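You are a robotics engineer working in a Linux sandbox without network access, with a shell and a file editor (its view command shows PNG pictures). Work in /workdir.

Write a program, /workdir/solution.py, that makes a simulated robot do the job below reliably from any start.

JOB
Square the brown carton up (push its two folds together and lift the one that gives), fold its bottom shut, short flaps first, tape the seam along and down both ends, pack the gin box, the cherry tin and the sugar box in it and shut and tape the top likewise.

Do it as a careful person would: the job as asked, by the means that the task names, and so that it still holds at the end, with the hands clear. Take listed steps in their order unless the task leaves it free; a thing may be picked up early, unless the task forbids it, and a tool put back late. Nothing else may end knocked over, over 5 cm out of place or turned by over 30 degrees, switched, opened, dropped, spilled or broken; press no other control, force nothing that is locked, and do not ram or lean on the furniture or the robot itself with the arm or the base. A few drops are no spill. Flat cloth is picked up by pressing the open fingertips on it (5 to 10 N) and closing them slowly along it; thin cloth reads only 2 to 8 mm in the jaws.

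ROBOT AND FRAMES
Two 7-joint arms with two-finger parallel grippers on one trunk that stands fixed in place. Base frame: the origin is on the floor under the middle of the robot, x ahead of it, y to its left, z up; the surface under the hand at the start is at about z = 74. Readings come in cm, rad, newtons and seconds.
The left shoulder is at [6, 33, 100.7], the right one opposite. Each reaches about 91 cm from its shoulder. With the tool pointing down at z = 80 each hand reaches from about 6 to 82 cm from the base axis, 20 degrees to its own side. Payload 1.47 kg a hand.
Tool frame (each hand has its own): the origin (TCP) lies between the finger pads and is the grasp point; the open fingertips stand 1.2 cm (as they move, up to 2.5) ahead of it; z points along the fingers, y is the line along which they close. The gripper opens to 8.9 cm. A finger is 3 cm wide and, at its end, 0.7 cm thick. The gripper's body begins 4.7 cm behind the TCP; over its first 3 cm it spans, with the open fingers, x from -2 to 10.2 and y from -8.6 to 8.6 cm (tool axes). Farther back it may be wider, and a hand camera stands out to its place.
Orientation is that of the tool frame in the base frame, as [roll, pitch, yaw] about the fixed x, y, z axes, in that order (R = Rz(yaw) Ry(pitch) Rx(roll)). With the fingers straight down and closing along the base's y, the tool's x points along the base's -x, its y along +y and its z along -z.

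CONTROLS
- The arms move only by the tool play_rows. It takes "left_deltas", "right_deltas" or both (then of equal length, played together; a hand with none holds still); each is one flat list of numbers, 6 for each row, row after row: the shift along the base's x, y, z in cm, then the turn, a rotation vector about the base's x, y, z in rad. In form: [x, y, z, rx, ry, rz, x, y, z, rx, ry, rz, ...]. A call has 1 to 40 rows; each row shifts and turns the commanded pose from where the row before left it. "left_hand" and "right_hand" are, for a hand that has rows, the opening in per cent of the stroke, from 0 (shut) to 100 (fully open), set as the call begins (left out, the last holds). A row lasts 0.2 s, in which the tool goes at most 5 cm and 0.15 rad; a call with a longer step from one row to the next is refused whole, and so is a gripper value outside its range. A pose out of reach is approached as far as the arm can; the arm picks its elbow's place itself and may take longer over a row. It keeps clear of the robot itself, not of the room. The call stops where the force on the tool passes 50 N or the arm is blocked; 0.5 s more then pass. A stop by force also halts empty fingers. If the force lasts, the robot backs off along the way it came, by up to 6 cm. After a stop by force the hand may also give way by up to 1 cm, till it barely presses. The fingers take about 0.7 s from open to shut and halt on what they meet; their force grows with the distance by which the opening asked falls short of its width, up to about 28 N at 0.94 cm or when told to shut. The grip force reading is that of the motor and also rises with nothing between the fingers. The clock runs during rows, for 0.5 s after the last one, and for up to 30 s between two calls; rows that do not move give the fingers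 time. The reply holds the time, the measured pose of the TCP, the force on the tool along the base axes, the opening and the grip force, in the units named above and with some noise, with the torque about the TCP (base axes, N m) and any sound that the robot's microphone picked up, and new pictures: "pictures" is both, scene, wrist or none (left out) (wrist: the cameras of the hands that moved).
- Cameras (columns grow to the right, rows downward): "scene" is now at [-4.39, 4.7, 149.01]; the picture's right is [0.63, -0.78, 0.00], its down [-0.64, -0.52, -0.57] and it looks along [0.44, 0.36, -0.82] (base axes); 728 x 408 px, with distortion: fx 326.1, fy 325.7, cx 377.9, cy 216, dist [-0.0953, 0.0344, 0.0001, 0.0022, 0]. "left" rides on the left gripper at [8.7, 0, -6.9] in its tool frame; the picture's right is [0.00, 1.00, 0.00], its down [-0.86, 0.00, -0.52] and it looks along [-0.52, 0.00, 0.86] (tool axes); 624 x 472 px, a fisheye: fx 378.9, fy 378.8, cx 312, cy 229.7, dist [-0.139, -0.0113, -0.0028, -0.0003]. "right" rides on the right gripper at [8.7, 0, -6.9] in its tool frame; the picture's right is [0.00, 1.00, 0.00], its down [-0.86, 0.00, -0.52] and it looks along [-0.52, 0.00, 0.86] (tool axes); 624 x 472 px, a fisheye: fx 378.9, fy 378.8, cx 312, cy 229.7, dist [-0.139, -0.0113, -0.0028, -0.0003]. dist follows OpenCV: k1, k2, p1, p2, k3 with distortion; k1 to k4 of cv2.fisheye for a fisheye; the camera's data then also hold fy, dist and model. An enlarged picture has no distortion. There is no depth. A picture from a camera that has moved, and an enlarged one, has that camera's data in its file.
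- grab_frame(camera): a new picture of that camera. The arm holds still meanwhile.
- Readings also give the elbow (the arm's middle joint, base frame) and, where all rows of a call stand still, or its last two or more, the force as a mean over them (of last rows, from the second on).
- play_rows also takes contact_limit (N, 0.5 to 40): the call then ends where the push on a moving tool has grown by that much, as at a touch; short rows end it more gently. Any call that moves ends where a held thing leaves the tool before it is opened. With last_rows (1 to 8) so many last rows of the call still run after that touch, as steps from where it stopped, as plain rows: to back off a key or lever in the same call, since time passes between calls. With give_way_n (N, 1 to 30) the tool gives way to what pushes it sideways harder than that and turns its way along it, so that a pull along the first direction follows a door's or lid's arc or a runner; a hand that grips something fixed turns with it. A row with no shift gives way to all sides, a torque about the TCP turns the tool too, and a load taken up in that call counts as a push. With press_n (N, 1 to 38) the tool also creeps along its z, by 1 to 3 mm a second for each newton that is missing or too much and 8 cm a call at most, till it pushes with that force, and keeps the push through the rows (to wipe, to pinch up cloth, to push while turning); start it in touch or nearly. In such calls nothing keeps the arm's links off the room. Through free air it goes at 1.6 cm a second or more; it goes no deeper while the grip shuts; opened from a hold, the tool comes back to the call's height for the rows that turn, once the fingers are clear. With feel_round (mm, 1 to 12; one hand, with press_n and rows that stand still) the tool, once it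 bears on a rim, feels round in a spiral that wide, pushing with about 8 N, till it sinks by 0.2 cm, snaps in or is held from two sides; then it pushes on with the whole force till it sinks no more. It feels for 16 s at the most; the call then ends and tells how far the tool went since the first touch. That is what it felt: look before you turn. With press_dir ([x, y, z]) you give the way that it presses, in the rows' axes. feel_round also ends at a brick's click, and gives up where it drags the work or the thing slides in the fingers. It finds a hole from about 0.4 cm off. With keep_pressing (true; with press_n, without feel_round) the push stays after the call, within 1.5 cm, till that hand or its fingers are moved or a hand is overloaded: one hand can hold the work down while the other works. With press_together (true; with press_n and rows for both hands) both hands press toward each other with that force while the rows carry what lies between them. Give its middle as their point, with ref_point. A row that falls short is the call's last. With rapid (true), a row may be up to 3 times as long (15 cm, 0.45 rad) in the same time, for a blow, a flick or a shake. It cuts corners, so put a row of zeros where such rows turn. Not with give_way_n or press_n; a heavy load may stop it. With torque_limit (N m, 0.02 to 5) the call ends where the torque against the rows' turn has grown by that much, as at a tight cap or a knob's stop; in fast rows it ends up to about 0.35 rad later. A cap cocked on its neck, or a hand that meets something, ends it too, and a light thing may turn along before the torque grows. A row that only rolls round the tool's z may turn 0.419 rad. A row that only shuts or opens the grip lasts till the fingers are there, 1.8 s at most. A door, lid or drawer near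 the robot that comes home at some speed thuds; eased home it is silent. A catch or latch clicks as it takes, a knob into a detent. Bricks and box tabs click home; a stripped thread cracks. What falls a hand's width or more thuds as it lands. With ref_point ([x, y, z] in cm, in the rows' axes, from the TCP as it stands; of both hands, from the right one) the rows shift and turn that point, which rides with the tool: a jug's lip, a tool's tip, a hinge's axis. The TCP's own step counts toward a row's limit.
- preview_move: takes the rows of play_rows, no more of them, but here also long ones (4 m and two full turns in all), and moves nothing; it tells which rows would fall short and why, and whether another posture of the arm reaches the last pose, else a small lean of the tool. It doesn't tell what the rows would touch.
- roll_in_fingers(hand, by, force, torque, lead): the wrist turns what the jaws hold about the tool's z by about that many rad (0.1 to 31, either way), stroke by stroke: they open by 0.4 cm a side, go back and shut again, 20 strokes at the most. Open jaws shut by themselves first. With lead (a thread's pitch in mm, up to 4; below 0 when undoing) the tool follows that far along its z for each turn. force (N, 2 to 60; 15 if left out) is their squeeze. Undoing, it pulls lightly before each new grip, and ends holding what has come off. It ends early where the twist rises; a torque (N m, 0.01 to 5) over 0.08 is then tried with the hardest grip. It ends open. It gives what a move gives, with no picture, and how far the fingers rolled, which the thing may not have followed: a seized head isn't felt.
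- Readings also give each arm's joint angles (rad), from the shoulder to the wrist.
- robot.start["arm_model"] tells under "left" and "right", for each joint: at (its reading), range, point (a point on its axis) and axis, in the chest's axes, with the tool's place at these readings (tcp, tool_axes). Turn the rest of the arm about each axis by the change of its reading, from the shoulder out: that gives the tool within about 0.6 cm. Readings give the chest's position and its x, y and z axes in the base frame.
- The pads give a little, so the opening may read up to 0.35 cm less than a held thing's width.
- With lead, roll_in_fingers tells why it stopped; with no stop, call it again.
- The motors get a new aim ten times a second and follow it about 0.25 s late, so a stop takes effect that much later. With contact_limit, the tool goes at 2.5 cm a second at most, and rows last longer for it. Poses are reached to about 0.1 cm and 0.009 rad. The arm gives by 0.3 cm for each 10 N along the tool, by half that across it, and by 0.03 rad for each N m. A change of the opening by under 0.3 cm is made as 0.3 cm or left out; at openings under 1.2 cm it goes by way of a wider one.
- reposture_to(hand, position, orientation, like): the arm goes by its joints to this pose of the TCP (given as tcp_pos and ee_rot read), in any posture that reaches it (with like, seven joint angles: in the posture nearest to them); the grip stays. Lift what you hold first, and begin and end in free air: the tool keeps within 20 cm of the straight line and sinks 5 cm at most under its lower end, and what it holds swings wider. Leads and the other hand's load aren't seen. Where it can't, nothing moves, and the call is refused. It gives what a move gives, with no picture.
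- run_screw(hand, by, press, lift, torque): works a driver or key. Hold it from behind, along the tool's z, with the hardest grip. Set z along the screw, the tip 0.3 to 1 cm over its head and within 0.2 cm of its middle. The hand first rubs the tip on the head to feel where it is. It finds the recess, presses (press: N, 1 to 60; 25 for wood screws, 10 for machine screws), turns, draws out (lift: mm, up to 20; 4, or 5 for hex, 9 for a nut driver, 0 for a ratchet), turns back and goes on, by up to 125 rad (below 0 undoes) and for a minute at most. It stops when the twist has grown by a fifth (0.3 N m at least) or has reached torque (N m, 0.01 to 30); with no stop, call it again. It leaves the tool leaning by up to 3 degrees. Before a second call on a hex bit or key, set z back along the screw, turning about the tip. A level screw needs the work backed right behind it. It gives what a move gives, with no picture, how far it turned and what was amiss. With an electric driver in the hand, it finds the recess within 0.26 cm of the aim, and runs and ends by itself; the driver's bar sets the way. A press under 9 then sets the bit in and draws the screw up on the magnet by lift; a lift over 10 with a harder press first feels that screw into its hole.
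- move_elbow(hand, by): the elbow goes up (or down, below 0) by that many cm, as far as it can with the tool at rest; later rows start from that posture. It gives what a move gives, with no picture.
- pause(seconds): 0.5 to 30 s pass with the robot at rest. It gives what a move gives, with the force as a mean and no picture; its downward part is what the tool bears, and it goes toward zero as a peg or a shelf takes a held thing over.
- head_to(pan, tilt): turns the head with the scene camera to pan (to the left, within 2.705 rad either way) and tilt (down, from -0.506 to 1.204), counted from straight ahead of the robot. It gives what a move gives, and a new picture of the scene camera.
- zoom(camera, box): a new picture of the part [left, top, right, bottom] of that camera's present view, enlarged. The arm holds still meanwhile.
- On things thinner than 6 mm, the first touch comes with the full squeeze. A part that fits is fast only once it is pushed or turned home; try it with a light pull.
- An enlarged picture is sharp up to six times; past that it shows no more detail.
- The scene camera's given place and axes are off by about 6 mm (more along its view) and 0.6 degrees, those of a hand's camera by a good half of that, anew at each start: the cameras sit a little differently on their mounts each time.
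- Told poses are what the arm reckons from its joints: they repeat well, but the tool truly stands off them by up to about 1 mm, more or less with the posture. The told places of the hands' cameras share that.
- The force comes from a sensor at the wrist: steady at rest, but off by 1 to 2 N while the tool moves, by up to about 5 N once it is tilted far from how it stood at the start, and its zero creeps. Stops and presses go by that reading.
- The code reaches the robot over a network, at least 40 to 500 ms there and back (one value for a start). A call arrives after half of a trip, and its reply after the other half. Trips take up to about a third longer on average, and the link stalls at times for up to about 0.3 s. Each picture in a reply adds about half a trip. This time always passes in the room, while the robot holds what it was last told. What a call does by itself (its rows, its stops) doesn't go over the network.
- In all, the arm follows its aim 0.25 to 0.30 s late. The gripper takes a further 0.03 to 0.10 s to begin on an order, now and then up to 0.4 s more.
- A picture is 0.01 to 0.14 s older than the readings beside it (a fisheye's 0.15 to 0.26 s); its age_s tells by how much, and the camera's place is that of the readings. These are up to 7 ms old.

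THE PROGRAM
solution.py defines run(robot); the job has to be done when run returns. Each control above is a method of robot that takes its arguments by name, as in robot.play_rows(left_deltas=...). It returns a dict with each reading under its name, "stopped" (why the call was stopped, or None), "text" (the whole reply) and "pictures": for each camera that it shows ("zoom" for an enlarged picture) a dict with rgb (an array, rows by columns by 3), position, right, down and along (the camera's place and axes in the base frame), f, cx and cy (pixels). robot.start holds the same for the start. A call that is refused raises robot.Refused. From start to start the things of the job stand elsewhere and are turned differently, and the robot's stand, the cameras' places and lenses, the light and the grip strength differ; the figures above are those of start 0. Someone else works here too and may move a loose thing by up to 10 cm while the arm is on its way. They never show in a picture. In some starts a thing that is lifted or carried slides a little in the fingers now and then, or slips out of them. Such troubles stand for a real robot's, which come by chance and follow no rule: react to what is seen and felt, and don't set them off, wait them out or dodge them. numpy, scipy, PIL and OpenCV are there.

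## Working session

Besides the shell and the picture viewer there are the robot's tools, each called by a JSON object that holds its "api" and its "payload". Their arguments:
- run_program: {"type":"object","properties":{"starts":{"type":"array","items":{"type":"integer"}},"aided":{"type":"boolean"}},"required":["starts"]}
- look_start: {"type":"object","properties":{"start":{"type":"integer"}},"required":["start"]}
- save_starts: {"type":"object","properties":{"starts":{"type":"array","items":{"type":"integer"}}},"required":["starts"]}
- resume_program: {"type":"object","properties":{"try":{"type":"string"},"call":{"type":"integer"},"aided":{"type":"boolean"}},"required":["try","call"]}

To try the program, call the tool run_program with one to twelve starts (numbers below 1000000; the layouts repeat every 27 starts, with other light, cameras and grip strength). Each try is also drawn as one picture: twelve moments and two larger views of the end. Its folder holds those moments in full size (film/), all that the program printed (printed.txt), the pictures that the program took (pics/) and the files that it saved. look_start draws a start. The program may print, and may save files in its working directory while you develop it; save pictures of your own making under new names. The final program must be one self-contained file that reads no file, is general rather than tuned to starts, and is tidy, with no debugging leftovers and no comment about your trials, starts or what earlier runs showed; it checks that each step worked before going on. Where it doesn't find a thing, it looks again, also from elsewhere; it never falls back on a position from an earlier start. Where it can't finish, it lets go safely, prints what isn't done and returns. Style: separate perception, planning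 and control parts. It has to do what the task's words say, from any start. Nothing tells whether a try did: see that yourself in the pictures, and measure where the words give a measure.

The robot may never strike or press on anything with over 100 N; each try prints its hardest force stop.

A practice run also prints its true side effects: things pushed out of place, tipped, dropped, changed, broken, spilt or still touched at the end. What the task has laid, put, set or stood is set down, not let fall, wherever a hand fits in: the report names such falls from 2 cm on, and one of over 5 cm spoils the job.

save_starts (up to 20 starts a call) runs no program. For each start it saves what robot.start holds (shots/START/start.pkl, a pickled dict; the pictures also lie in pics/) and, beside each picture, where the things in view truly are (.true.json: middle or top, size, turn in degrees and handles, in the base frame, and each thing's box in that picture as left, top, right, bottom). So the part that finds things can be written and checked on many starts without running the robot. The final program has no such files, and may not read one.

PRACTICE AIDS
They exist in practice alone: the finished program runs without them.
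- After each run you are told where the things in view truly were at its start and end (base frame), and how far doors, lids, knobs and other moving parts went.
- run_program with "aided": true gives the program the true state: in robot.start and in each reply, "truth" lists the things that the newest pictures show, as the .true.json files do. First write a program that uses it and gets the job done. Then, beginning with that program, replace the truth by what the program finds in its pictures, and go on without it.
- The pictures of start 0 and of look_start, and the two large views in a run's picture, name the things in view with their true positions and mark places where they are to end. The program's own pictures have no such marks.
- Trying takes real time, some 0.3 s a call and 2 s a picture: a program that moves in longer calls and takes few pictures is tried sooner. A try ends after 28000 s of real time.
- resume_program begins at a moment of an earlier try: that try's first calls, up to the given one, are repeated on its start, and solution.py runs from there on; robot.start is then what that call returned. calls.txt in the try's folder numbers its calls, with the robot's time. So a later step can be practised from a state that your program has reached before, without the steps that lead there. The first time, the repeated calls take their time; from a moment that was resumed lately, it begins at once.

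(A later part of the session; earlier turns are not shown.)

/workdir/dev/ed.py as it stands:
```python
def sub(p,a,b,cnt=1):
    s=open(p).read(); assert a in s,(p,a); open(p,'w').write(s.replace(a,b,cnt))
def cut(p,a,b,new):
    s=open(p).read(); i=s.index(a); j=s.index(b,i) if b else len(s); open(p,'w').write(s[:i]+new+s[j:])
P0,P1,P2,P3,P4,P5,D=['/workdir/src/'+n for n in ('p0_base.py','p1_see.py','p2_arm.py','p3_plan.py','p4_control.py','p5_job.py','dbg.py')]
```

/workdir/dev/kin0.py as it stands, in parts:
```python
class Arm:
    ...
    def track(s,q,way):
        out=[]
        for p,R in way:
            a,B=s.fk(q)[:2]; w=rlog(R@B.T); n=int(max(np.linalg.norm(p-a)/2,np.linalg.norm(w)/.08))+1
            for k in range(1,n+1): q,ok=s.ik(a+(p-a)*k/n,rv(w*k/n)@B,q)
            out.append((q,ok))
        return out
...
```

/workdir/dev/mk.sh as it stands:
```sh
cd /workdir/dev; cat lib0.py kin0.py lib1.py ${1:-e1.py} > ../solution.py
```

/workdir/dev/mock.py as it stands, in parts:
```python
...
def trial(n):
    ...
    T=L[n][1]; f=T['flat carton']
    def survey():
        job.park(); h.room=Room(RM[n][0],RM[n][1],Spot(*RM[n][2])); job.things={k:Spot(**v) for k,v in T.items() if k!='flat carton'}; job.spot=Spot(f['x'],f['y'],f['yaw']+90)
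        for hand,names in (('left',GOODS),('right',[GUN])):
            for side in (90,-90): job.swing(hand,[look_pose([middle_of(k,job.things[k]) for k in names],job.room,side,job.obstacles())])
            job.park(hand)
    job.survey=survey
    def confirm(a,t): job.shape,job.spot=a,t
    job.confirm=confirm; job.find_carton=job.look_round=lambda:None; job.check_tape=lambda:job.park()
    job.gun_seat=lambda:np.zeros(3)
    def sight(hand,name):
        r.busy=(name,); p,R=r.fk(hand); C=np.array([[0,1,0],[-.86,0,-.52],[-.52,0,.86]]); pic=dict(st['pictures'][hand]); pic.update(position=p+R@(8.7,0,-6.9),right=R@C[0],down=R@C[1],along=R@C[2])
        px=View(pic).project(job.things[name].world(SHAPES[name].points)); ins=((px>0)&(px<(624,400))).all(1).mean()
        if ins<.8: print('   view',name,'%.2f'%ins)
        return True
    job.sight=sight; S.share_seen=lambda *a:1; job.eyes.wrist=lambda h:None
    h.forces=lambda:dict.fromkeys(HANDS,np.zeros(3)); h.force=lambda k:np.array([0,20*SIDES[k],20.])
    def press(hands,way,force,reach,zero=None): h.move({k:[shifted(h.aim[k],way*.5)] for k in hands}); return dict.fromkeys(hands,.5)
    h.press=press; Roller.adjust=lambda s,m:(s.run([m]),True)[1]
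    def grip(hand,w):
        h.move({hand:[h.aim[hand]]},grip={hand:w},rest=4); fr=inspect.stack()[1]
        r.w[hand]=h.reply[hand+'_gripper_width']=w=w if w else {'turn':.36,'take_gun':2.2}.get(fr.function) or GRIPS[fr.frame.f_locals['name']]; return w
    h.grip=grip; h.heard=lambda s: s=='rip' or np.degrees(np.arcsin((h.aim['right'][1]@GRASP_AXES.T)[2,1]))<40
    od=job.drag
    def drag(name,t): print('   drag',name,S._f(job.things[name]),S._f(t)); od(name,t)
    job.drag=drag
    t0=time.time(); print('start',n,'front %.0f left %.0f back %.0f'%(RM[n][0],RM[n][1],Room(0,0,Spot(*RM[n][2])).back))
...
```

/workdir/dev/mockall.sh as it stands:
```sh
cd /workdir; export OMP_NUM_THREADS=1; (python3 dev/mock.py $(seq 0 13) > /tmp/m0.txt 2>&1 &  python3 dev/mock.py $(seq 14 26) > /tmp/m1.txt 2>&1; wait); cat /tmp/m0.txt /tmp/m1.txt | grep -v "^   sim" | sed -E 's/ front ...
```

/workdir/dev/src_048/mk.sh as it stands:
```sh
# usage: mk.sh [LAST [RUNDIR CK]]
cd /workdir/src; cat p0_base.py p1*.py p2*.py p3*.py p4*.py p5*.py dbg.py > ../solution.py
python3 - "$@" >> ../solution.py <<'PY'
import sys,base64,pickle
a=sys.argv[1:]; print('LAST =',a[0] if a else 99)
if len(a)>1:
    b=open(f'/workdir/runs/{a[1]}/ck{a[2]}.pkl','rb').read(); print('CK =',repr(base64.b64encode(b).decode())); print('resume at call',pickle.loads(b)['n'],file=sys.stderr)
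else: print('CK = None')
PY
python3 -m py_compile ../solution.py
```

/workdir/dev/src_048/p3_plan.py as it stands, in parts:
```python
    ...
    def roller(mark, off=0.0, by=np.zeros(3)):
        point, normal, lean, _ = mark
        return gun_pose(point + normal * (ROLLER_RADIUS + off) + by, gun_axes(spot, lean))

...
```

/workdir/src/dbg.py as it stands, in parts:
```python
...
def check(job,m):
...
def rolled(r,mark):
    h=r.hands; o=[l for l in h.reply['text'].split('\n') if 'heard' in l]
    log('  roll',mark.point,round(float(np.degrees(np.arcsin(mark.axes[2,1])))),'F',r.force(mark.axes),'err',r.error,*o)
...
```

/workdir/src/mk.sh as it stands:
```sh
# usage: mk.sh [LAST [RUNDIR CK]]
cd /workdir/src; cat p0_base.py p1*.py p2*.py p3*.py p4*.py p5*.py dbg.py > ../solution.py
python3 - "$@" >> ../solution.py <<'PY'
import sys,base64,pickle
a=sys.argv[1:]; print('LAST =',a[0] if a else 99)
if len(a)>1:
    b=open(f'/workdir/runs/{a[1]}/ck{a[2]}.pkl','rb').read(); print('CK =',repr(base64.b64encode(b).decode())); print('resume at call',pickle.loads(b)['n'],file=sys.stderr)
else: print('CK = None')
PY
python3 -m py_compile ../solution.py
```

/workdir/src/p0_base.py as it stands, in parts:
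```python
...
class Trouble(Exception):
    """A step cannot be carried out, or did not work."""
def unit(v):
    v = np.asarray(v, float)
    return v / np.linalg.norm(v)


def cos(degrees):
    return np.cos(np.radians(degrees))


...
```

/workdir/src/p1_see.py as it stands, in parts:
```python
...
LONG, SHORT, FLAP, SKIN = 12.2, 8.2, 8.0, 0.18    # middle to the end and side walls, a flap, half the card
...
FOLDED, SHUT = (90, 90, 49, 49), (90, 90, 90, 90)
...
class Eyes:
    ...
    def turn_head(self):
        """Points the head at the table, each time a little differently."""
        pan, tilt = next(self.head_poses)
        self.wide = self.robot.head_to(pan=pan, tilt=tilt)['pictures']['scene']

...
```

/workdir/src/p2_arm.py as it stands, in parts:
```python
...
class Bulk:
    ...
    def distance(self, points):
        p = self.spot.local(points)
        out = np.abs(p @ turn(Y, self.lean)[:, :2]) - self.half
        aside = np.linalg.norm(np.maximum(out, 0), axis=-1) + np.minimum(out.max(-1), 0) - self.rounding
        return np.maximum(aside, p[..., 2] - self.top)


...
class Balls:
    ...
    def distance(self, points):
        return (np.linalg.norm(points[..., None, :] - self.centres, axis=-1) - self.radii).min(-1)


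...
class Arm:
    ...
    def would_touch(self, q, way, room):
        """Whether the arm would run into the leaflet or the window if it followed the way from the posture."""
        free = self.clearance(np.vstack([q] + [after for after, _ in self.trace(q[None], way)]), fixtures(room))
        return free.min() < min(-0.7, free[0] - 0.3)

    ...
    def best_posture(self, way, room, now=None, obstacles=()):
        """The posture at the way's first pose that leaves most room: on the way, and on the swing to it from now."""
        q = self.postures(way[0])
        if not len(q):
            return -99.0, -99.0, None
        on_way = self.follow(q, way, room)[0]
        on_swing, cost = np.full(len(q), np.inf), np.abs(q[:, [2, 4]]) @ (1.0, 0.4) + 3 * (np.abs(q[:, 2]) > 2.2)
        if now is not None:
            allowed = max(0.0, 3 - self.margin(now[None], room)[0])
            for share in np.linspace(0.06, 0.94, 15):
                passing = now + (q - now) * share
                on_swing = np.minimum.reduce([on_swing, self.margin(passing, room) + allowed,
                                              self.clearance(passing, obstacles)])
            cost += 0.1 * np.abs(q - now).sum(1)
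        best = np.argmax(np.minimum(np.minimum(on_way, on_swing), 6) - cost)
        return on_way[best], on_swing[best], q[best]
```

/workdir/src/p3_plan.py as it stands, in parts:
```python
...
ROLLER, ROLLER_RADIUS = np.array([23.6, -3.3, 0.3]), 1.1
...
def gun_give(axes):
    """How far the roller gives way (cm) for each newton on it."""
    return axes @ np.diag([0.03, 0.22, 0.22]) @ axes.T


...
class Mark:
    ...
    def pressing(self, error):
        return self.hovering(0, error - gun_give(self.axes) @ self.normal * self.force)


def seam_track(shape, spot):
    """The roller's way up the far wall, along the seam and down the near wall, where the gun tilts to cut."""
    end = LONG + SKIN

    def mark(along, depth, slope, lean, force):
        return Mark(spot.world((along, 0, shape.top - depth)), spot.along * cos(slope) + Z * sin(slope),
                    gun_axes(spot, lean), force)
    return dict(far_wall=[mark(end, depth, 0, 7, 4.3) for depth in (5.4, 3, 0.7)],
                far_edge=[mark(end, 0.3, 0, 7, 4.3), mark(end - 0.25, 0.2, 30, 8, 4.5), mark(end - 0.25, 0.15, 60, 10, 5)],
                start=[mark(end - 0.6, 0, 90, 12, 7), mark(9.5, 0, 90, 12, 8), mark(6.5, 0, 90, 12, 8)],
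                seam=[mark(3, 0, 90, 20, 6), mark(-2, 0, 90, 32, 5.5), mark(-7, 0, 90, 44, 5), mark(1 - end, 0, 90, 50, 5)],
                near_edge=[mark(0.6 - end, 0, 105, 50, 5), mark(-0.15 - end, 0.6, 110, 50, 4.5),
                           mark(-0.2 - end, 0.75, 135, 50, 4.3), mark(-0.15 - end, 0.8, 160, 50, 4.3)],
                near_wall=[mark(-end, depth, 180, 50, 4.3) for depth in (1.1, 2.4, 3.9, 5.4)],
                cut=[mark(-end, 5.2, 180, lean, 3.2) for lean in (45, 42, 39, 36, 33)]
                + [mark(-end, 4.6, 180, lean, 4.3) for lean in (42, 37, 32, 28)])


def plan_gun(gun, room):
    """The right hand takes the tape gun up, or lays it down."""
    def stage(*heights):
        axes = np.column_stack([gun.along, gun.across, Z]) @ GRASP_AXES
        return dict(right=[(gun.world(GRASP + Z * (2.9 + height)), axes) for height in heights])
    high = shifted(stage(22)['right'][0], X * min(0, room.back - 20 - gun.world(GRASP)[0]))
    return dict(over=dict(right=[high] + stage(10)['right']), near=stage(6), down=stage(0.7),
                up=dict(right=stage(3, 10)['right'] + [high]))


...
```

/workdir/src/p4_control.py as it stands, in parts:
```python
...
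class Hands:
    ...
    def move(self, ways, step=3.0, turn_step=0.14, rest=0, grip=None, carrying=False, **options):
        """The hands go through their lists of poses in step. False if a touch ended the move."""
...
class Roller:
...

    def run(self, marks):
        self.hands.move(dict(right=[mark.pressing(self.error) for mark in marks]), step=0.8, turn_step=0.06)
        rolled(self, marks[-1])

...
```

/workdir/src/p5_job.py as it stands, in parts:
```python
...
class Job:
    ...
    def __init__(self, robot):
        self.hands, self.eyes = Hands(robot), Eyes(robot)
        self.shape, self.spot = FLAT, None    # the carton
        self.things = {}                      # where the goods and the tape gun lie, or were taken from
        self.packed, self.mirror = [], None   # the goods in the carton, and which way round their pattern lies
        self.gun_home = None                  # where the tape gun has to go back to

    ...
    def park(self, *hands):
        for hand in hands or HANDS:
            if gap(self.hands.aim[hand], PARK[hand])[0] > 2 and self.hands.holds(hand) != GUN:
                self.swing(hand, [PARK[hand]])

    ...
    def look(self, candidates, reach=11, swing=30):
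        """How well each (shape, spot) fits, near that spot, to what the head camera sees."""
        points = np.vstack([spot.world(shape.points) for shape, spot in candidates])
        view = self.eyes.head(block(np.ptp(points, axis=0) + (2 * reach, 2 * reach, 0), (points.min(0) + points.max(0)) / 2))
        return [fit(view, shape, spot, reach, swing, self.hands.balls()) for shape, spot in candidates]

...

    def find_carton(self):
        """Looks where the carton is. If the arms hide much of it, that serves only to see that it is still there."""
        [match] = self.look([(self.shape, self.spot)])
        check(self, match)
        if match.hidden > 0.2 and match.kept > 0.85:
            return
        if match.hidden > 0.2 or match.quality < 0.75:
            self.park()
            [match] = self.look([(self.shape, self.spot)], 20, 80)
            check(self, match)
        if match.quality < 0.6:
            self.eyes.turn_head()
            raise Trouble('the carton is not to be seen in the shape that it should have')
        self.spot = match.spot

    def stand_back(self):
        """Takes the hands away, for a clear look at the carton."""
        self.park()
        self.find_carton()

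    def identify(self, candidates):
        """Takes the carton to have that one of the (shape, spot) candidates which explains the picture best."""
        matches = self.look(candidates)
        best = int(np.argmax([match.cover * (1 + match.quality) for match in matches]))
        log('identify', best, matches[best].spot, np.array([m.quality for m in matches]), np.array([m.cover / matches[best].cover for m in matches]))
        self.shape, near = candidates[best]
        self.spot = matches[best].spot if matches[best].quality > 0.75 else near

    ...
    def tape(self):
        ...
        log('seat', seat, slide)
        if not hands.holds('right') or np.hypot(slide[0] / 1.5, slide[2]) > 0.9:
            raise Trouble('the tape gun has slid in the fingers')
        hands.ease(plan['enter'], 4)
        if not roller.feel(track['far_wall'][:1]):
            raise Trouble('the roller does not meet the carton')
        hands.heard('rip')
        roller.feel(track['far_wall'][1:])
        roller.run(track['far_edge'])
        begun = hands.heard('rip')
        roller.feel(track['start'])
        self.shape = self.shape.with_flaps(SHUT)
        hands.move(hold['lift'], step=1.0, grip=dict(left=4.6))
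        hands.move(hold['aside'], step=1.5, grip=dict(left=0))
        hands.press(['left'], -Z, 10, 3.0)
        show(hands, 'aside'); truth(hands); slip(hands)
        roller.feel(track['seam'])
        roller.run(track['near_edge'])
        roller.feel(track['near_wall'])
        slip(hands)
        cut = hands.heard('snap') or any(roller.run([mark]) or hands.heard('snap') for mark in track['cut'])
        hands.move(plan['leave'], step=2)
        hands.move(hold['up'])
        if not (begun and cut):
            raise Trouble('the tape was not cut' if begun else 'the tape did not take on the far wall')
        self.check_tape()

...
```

```bash
cd /workdir; python3 - <<'E'
exec(open('/workdir/dev/ed.py').read())
sub(P2,"return free.min() < min(-0.7, free[0] - 0.3)","return free.min() < min(-0.3, free[0] - 0.1)")
sub(P2,"""        on_swing, cost = np.full(len(q), np.inf), np.abs(q[:, [2, 4]]) @ (1.0, 0.4) + 3 * (np.abs(q[:, 2]) > 2.2)
""","""        on_swing = np.full(len(q), np.inf)
        # Plain postures are preferred; an upright upper arm leaves open which way the robot turns it.
        cost = np.abs(q[:, [2, 4]]) @ (1.0, 0.4) + 3 * (np.abs(q[:, 2]) > 2.2) + 2 * (np.abs(q[:, 1]) < 0.12)
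""")
sub(P2,"""        best = np.argmax(np.minimum(np.minimum(on_way, on_swing), 6) - cost)
""","""        least = np.minimum(on_way, on_swing)
        best = np.argmax(np.minimum(least, 6) + np.minimum(least - 2, 0) - cost)
""")
cut(P5,"    def find_carton(self):","    def identify(",'''    def find_carton(self):
        """Looks where the carton is. With the arms in the picture, that may serve only to see that it is still there."""
        [match] = self.look([(self.shape, self.spot)])
        check(self, match)
        doubtful = match.hidden > 0.2 or self.spot is self.seen_clearly
        if doubtful and match.kept > 0.85 and (match.hidden > 0.2 or match.spot.distance(self.spot) < 2):
            return
        if doubtful or match.quality < 0.75:
            self.stand_back()
        else:
            self.spot = match.spot

    def stand_back(self):
        """Takes the hands away, for a clear look at the carton."""
        self.park()
        for reach, swing, needed in ((11, 30, 0.75), (20, 80, 0.6)):
            [match] = self.look([(self.shape, self.spot)], reach, swing)
            check(self, match)
            if match.quality > needed:
                self.spot = self.seen_clearly = match.spot
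                return
        self.eyes.turn_head()
        raise Trouble('the carton is not to be seen in the shape that it should have')

''')
sub(P5,"""        self.things = {}  ""","""        self.seen_clearly = None              # its spot as last seen with the arms out of the way
        self.things = {}  """)
E
grep -h "MOVED\|TRUE MOVE" runs/05*/log.txt | cut -c1-120 | head -30; cat dev/rolls.py; python3 dev/rolls.py far runs/057_* | cut -c1-230
```

```text
TRUE MOVE 324 gin box [58.6 54.4 75.7] [58.6 49.3 75.7] 1.0 0
TRUE MOVE 345 cherry tin [39.1 51.5 76. ] [37.6 47.4 76. ] -19.0 0
TRUE MOVE 346 cherry tin [37.6 47.4 76. ] [36.9 45.2 76. ] -20.0 0
TRUE MOVE 229 cherry tin [69.4 29.3 76. ] [67.  27.1 76. ] -41.0 0
TRUE MOVE 231 cherry tin [67.  27.1 76. ] [64.6 24.9 76. ] -41.0 0
TRUE MOVE 242 cherry tin [64.3 24.9 76. ] [61.5 23.  76. ] -41.0 0
TRUE MOVE 245 cherry tin [61.5 22.9 76. ] [58.6 21.  76. ] -41.0 0
TRUE MOVE 256 gin box [81.8 39.1 75.7] [78.2 36.7 75.7] 147.0 0
TRUE MOVE 259 gin box [78.2 36.7 75.7] [74.4 34.2 75.7] 148.0 0
TRUE MOVE 260 gin box [74.4 34.2 75.7] [70.7 31.7 75.7] 149.0 0
TRUE MOVE 261 gin box [70.7 31.7 75.7] [67.  29.1 75.7] 150.0 0
TRUE MOVE 230 gin box [80.4 40.  75.7] [76.1 38.9 75.7] -167.0 0
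TRUE MOVE 232 gin box [76.1 38.9 75.7] [71.8 37.6 75.7] -167.0 0
TRUE MOVE 233 gin box [71.8 37.6 75.7] [67.3 36.4 75.7] -167.0 0
TRUE MOVE 336 cherry tin [44.6 50.3 76. ] [44.  44.5 76. ] 148.0 0
TRUE MOVE 337 cherry tin [44.  44.5 76. ] [43.9 43.2 76. ] 148.0 0
import sys,re,glob,numpy as np
for p in sys.argv[2:]:
    T=[];cur=None
    for l in open(p+'/log.txt'):
        if l.startswith('weights'): cur=dict(r=[],c=[],h=None); T.append(cur)
        if l.startswith('  slip h') and cur and cur['h'] is None: cur['h']=float(re.search(r'\[\s*(\S+)',l)[1])
        m=re.match(r'  roll \[(.*?)\] (\d+) F \[(.*?)\] err \[(.*?)\](.*)',l)
        if m: cur['r'].append((np.array(m[1].split(),float),int(m[2]),np.array(m[3].split(),float),np.array(m[4].split(),float),m[5]))
        if l.startswith('tape contrast'): cur['c'].append(np.mean(np.array(l.split('[')[1].strip()[:-1].split(),float)>.08))
    for t in T:
        if not t['r']: continue
        R=t['r']; f=lambda r:'%.1f/%.1f%s'%(r[2][0],r[2][2],'r'*('rip' in r[4])+'S'*('snap' in r[4]))
        if sys.argv[1]=='far': sel=[r for r in R if r[1]<=12]; i=[k for k,r in enumerate(sel) if r[1]==10][0]; sel=sel[i-2:i+4]
        else:
            i=[k for k,r in enumerate(R) if r[1]==50]; z=R[i[0]][0][2]; j=[k for k in i if R[k][0][2]<z-.1][0]; sel=R[j-1:j+6]
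        print(p[5:].replace('start',''),'ok' if t['c'] and min(t['c'])>.7 else 'XX','dx%.1f'%(t['h'] or 0),'e%.1f/%.1f'%(sel[1][3][0],sel[1][3][2]),*map(f,sel))
057_0 XX dx0.7 e-0.5/0.0 3.6/-0.8 3.9/-0.8r 4.4/1.3r 2.5/6.3 1.2/8.3 1.2/9.2r
057_0 ok dx0.1 e-0.4/0.0 3.7/-0.1r 4.1/-0.6r 2.7/2.2r -0.0/6.5 0.7/7.6r 0.6/7.2r
057_10 ok dx0.1 e-0.2/0.0 4.2/-0.4r 3.9/0.0r 2.5/4.8r 0.2/5.7 0.8/6.6r 0.5/8.4r
057_10 ok dx0.1 e-0.1/0.0 4.5/-0.9r 3.9/-0.2r 2.7/2.5r -0.5/5.7 0.6/6.4r 0.5/6.7r
057_11 ok dx0.2 e-0.3/0.0 4.1/0.1r 3.9/0.5 2.7/3.6r 0.8/5.5 0.9/8.2 0.8/7.8r
057_11 ok dx0.1 e-0.1/0.0 3.7/-0.5rS 4.3/-0.2r 2.3/2.8r 0.4/5.3 0.9/7.4r 0.7/7.6r
057_12 ok dx0.1 e-0.5/0.0 4.5/0.6 4.0/0.2r 2.6/3.8r 0.3/4.8 0.9/7.8r 1.1/7.7r
057_12 ok dx0.1 e-0.2/0.0 3.4/0.5r 4.5/0.8r 1.8/2.5r -0.1/1.8 0.0/3.0 0.3/4.3
057_13 ok dx0.1 e-0.1/0.0 3.9/-0.6r 4.1/-1.2r 2.8/3.3 0.8/4.8 1.0/7.0r 1.2/8.7r
057_13 ok dx0.1 e-0.0/0.0 3.8/0.4r 4.3/0.6r 2.3/3.6r 0.5/4.6 -0.0/6.2r 0.5/7.8r
057_14 ok dx0.0 e-0.1/0.0 3.8/-0.2r 3.7/0.0r 2.1/3.7r 0.9/5.1 1.1/7.6r 0.9/7.6r
057_14 ok dx0.1 e0.3/0.0 4.9/0.0r 4.1/-0.1r 2.5/3.5r 0.6/5.2 0.9/7.2r 1.0/7.3r
057_16 ok dx0.0 e-0.6/0.0 3.9/-0.1r 3.8/0.5r 1.7/5.2r 0.9/5.3 0.9/5.8r 0.9/7.0r
057_16 ok dx0.1 e-0.0/0.0 4.3/0.1r 4.2/0.3r 2.6/2.8r 0.7/4.5 0.8/6.1r 1.1/6.8r
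057_2 ok dx0.1 e-0.5/0.0 4.0/-0.6 4.0/-0.2r 3.3/3.1r 1.2/6.1 1.2/7.0r 1.0/8.3r
057_2 ok dx-0.1 e-0.2/0.0 3.4/1.1r 4.5/0.7 0.9/4.5r 0.4/0.3 0.3/0.8 -0.3/5.3
057_3 XX dx0.1 e-0.3/0.0 4.1/0.2r 3.8/-0.6r 3.0/3.9r 1.2/4.1 0.2/5.2r 1.0/6.6r
057_3 ok dx0.0 e-0.3/0.0 3.7/0.2r 4.5/-0.6r 3.0/3.1r 0.5/5.2 1.0/8.3 1.4/7.8r
057_3 ok dx0.1 e-0.2/0.0 3.8/-0.3r 4.0/-0.3r 2.8/3.2r 0.3/3.6 -0.5/5.3 0.8/7.3r
057_4 ok dx0.0 e-0.2/0.0 4.5/-0.3r 4.0/-0.4r 3.1/3.1r 0.5/4.8 1.0/7.8r 1.0/7.8r
057_5 ok dx0.2 e-0.5/0.0 4.2/-0.8r 3.9/-0.5r 2.7/3.3r 0.6/6.0 0.9/7.6r 0.8/7.1r
057_5 ok dx0.1 e-0.2/0.0 3.8/-0.8 4.0/-0.3 2.5/2.4r 0.4/1.7 -0.3/3.6 1.1/6.8r
057_9 XX dx0.5 e0.1/0.0 4.4/-0.4r 4.1/0.0r 4.1/2.3 0.5/7.6 0.4/8.6 0.5/8.8
057_9 ok dx0.0 e-0.0/0.0 4.3/-0.5r 4.1/-0.2r 3.0/2.9r 1.0/6.6 1.4/7.7r 0.9/7.0r
057_9 ok dx0.1 e0.4/0.0 4.1/0.6r 4.5/0.0r 1.8/3.7r 1.3/6.7 0.7/7.1r 0.9/7.6r
```

```bash
cd /workdir; python3 dev/rolls.py near runs/057_* | cut -c1-230
```

```text
057_0 XX dx0.7 e-0.6/0.2 0.3/3.6r -1.2/8.8 -1.2/11.0 -1.1/11.1 -1.4/10.7 -1.3/11.1 -1.3/11.2
057_0 ok dx0.1 e-0.4/0.2 -0.5/5.7r -2.6/0.6 -3.2/-0.2 -3.3/-0.1 -4.1/0.0r -4.6/0.7r -3.9/0.2
057_10 ok dx0.1 e-0.3/0.1 0.5/6.6r -0.9/0.7 -2.8/1.2r -3.8/0.7 -2.9/0.7 -3.8/0.6r -4.0/0.9
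057_10 ok dx0.1 e-0.2/-0.2 -0.0/4.8r -3.0/0.9 -4.1/-0.1r -4.5/0.7r -3.7/0.4 -4.1/0.3rS
057_11 ok dx0.2 e-0.4/-0.0 -0.4/4.2r -3.0/0.6r -4.3/0.6 -4.1/1.1 -3.3/0.1r -4.8/0.6 -3.3/0.3r
057_11 ok dx0.1 e-0.1/-0.1 -0.5/5.1r -2.5/1.4 -3.4/0.1r -4.0/0.4 -4.2/0.1r -4.2/0.2 -3.6/-0.1r
057_12 ok dx0.1 e-0.6/0.0 0.4/6.5r -1.1/0.3 -2.4/-0.8 -3.2/-0.6 -3.7/-0.4r -3.4/-0.3 -3.7/-0.0r
057_12 ok dx0.1 e-0.2/-0.2 1.3/5.0r -1.9/0.4 -3.4/-0.1r -3.6/-0.2 -3.4/-0.2 -4.5/0.3 -3.5/-0.3r
057_13 ok dx0.1 e-0.2/0.1 0.4/5.1r -2.2/0.8 -3.3/0.1r -3.4/0.4 -3.3/0.3 -3.8/-0.4 -3.9/0.4r
057_13 ok dx0.1 e-0.0/-0.2 0.6/4.2r -3.5/1.6r -3.6/0.5 -4.1/0.6 -3.9/0.9 -3.5/0.6r -3.9/0.7
057_14 ok dx0.0 e-0.2/0.2 0.5/5.7 -1.8/1.7 -2.9/0.5 -2.8/0.5 -3.4/0.5r -3.3/0.5r -3.7/0.8
057_14 ok dx0.1 e0.3/0.0 0.2/5.1r -2.0/0.6 -3.3/0.1 -4.2/0.5r -3.5/0.3 -3.5/0.3 -4.7/0.6r
057_16 ok dx0.0 e-0.7/-0.2 0.4/5.0r -1.7/0.4 -3.9/0.9r -3.3/0.5 -3.7/0.7 -3.6/0.6r -4.3/0.6
057_16 ok dx0.1 e-0.0/-0.1 0.3/5.9r -3.9/8.4 -7.9/13.2 -5.3/11.5 -0.6/1.2r -3.1/-0.0 -4.2/0.5
057_2 ok dx0.1 e-0.5/-0.2 0.4/4.8r -1.2/0.2 -2.8/0.5r -3.7/0.2 -3.9/0.3r -3.8/0.2 -3.8/-0.0r
057_2 ok dx-0.1 e-0.2/-0.2 1.1/5.6r -2.4/1.2 -3.8/-0.5r -4.3/-0.0r -3.4/-0.4 -3.6/-0.3 -4.4/0.1r
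057_3 XX dx0.1 e-0.4/-0.1 0.5/4.9r -2.0/0.0 -3.1/0.0 -3.8/0.1 -3.6/0.6 -3.7/0.6 -5.0/-0.3
057_3 ok dx0.0 e-0.3/0.1 -0.0/4.8r -2.0/0.2 -3.3/0.3 -4.1/0.6 -3.4/-0.5r -4.4/0.2r -3.6/0.3
057_3 ok dx0.1 e-0.3/-0.0 1.0/5.8r -4.0/4.9 -3.4/-0.0r -4.1/0.3 -4.8/0.5r -3.9/0.5 -4.1/-0.1r
057_4 ok dx0.0 e-0.2/0.1 0.3/4.6r -2.7/0.4r -3.3/-0.0 -4.2/0.5 -4.2/0.4r -3.9/0.4 -3.2/0.1r
057_5 ok dx0.2 e-0.6/-0.1 0.3/4.0r -2.0/0.6 -3.7/0.6 -2.9/0.5r -4.2/0.6r -3.2/0.3 -4.1/0.7
057_5 ok dx0.1 e-0.2/-0.1 -0.2/4.7r -2.9/5.8 -7.9/12.2 -5.6/10.4 -2.6/-0.1r -3.5/0.3 -3.8/0.3
057_9 XX dx0.5 e0.1/0.4 0.7/4.5 -4.2/7.9 -1.8/-0.3 -3.6/0.4 -3.6/0.3 -3.6/-0.3 -4.3/0.5r
057_9 ok dx0.0 e-0.0/0.1 -0.4/6.8r -1.9/0.9 -3.4/0.6r -3.5/0.5 -3.7/-0.1 -4.8/0.5r -3.0/0.7
057_9 ok dx0.1 e0.5/0.2 -0.0/5.6r -2.6/4.2 -3.2/-0.5r -3.8/0.4 -4.5/0.4r -4.0/0.4 -4.1/0.3r
```

```bash
cd /workdir; python3 - <<'E'
exec(open('/workdir/dev/ed.py').read())
cut(P4,"    def run(self, marks):",None,'''    def run(self, marks, rest=0):
        self.hands.move(dict(right=[mark.pressing(self.error) for mark in marks]), step=0.8, turn_step=0.06, rest=rest)
        rolled(self, marks[-1])

    def feel(self, marks, spread=32):
        """Stops at each mark till the roller presses as it should, to within spread degrees. False if it never did."""
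        return all([any(self.adjust(mark, spread) for _ in range(8)) for mark in marks])

    def adjust(self, mark, spread):
        self.run([mark], rest=3)
        force, give = self.force(mark.axes), gun_give(mark.axes)
        force = force - mark.axes[:, 2] * (force @ mark.axes[:, 2])
        lack = mark.force - force @ mark.normal
        on_edge = np.linalg.norm(force) > 2.5 and unit(force) @ mark.normal < cos(spread)
        if on_edge:
            off = ROLLER_RADIUS * (mark.normal - unit(force)) - give @ (mark.normal * mark.force - force)
        else:
            off = -mark.normal * lack * (mark.normal @ give @ mark.normal)
        self.error = np.clip(self.error + 0.7 * off, -1.8, 1.8)
        return not on_edge and -0.4 * mark.force < lack < 0.15 * mark.force

''')
cut(P3,"    return dict(far_wall=","def plan_gun(",'''    return dict(far_wall=[mark(end, depth, 0, 7, 4.5) for depth in (tail, 3, 0.9)],
                far_edge=[mark(end - 0.15, 0.3, 30, 8, 4.7), mark(end - 0.25, 0.15, 60, 10, 5)],
                start=[mark(end - 0.6, 0, 90, 12, 6), mark(9.5, 0, 90, 12, 8), mark(6.5, 0, 90, 12, 8)],
                seam=[mark(3, 0, 90, 20, 6), mark(-2, 0, 90, 32, 5.5), mark(-7, 0, 90, 44, 5.5), mark(1 - end, 0, 90, 50, 5.5)],
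                brink=[mark(0.6 - end, 0, 105, 50, 5), mark(-0.15 - end, 0.6, 110, 50, 4.5)],
                near_edge=[mark(-0.1 - end, 0.75, 135, 50, 5), mark(-0.05 - end, 0.8, 160, 50, 5)],
                near_wall=[mark(-end, depth, 180, 50, 5) for depth in (1.2, 2.4, 3.7, tail)],
                cut=[mark(-end, tail - 0.2, 180, lean, 3.2) for lean in (45, 42, 39, 36, 33)]
                + [mark(-end, 4.4, 180, lean, 4.3) for lean in (42, 37, 32, 28)])


''')
sub(P3,"""    end = LONG + SKIN

    def mark(""","""    end = LONG + SKIN
    tail = 4.8 if shape.other_flaps == SHUT else 5.4    # the second strip has to stop short of the first

    def mark(""")
sub(P5,"roller.run(track['far_edge'])","roller.feel(track['far_edge'], 20)")
sub(P5,"        roller.run(track['near_edge'])\n","        roller.run(track['brink'])\n        roller.feel(track['near_edge'], 20)\n")
sub('/workdir/dev/mock.py',"Roller.adjust=lambda s,m:","Roller.adjust=lambda s,m,sp:")
sub('/workdir/dev/mock.py',"job.find_carton=job.look_round=lambda:None;","job.find_carton=job.look_round=lambda:None; job.stand_back=job.park;")
E
sh src/mk.sh; sh dev/mockall.sh
```

```text
0: [9 tip_upright (46.0 17.2 0.0) jump=0.5] [drag gin box (54.7 52.9 -89.8) (54.5 47.2 -89.8)]
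1: [drag gin box (70.5 44.6 -51.4) (68.0 42.8 -51.4)]
2: [gun swings] [drag gin box (70.3 40.3 -8.4) (70.0 36.8 -8.4)]
3: [9 tip_upright (48.0 14.5 0.0) r=0.1 lim2/repo]
4: [gun swings]
5: [drag sugar box (51.0 40.1 -61.7) (50.8 35.8 -61.7)]
6: [0 survey (53.6 3.8 31.4) l=-0.7 sing0/repo] [gun swings]
7: [3 fold_short_flaps (50.8 0.5 0.0) l=0.4 lim0/play] [gun swings] [drag gin box (80.1 38.6 39.5) (73.8 30.5 39.5)] [10 pack gin box (51.8 4.5 0.0) l=0.5 win0/repo]
8: [2 stand_up (57.2 1.0 0.0) jump=0.5] [drag gin box (81.2 40.4 13.6) (74.2 37.0 13.6)]
9: [gun swings] [9 tip_upright (53.0 6.0 0.0) r=0.2 lim5/play]
10: [drag sugar box (81.4 43.2 -79.9) (74.2 43.0 -79.9)]
11: [3 fold_short_flaps (47.0 6.8 0.0) r=0.0 lim5/play] [gun swings]
12:
13: [10 pack gin box (46.2 9.0 0.0) r=0.3 lim5/play]
14: [gun swings]
15: [0 survey (64.1 9.1 -18.9) l=-2.3 mast3/repo] [drag sugar box (59.0 45.4 -2.4) (58.8 41.8 -2.4)]
16:
17: [gun swings] [drag gin box (72.3 42.9 -74.7) (72.5 38.8 -74.7)] [19 return_gun (50.0 6.0 1.2) r=-0.7 sing0/play]
18: [9 tip_upright (45.4 16.5 0.0) jump=0.5] [drag gin box (59.2 53.7 1.9) (58.5 48.5 1.9)] [gun swings]
19: [2 stand_up (52.5 -1.0 0.0) l=0.2 sing0/repo] [8 tip_on_end (53.5 3.0 0.0) jump=0.4]
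20: [10 pack gin box (46.2 9.8 0.0) r=0.0 lim5/play]
21:
22: [3 fold_short_flaps (51.2 1.2 0.0) l=0.4 win1/play] [gun swings] [drag cherry tin (69.2 30.0 4.1) (62.2 27.2 4.1)] [drag gin box (81.8 39.7 -31.0) (74.2 37.2 -31.0)]
23: [drag gin box (66.4 45.0 1.0) (65.8 41.8 1.0)] [10 pack gin box (46.0 9.8 0.0) r=0.3 lim5/play]
24: [2 stand_up (46.0 6.8 0.0) jump=0.5]
25: [8 tip_on_end (57.2 9.0 0.0) r=0.5 sing0/play] [drag sugar box (59.6 35.4 10.2) (53.2 31.0 10.2)] [drag cherry tin (70.3 36.7 3.5) (63.2 35.0 3.5)] [drag gin box (82.1 43.3 23.0) (73.2 41.0 23.0)]
26: [2 stand_up (46.0 6.5 0.0) r=-1.3 mast2/play] [drag gin box (70.7 44.9 46.5) (73.2 42.5 46.5)]
```

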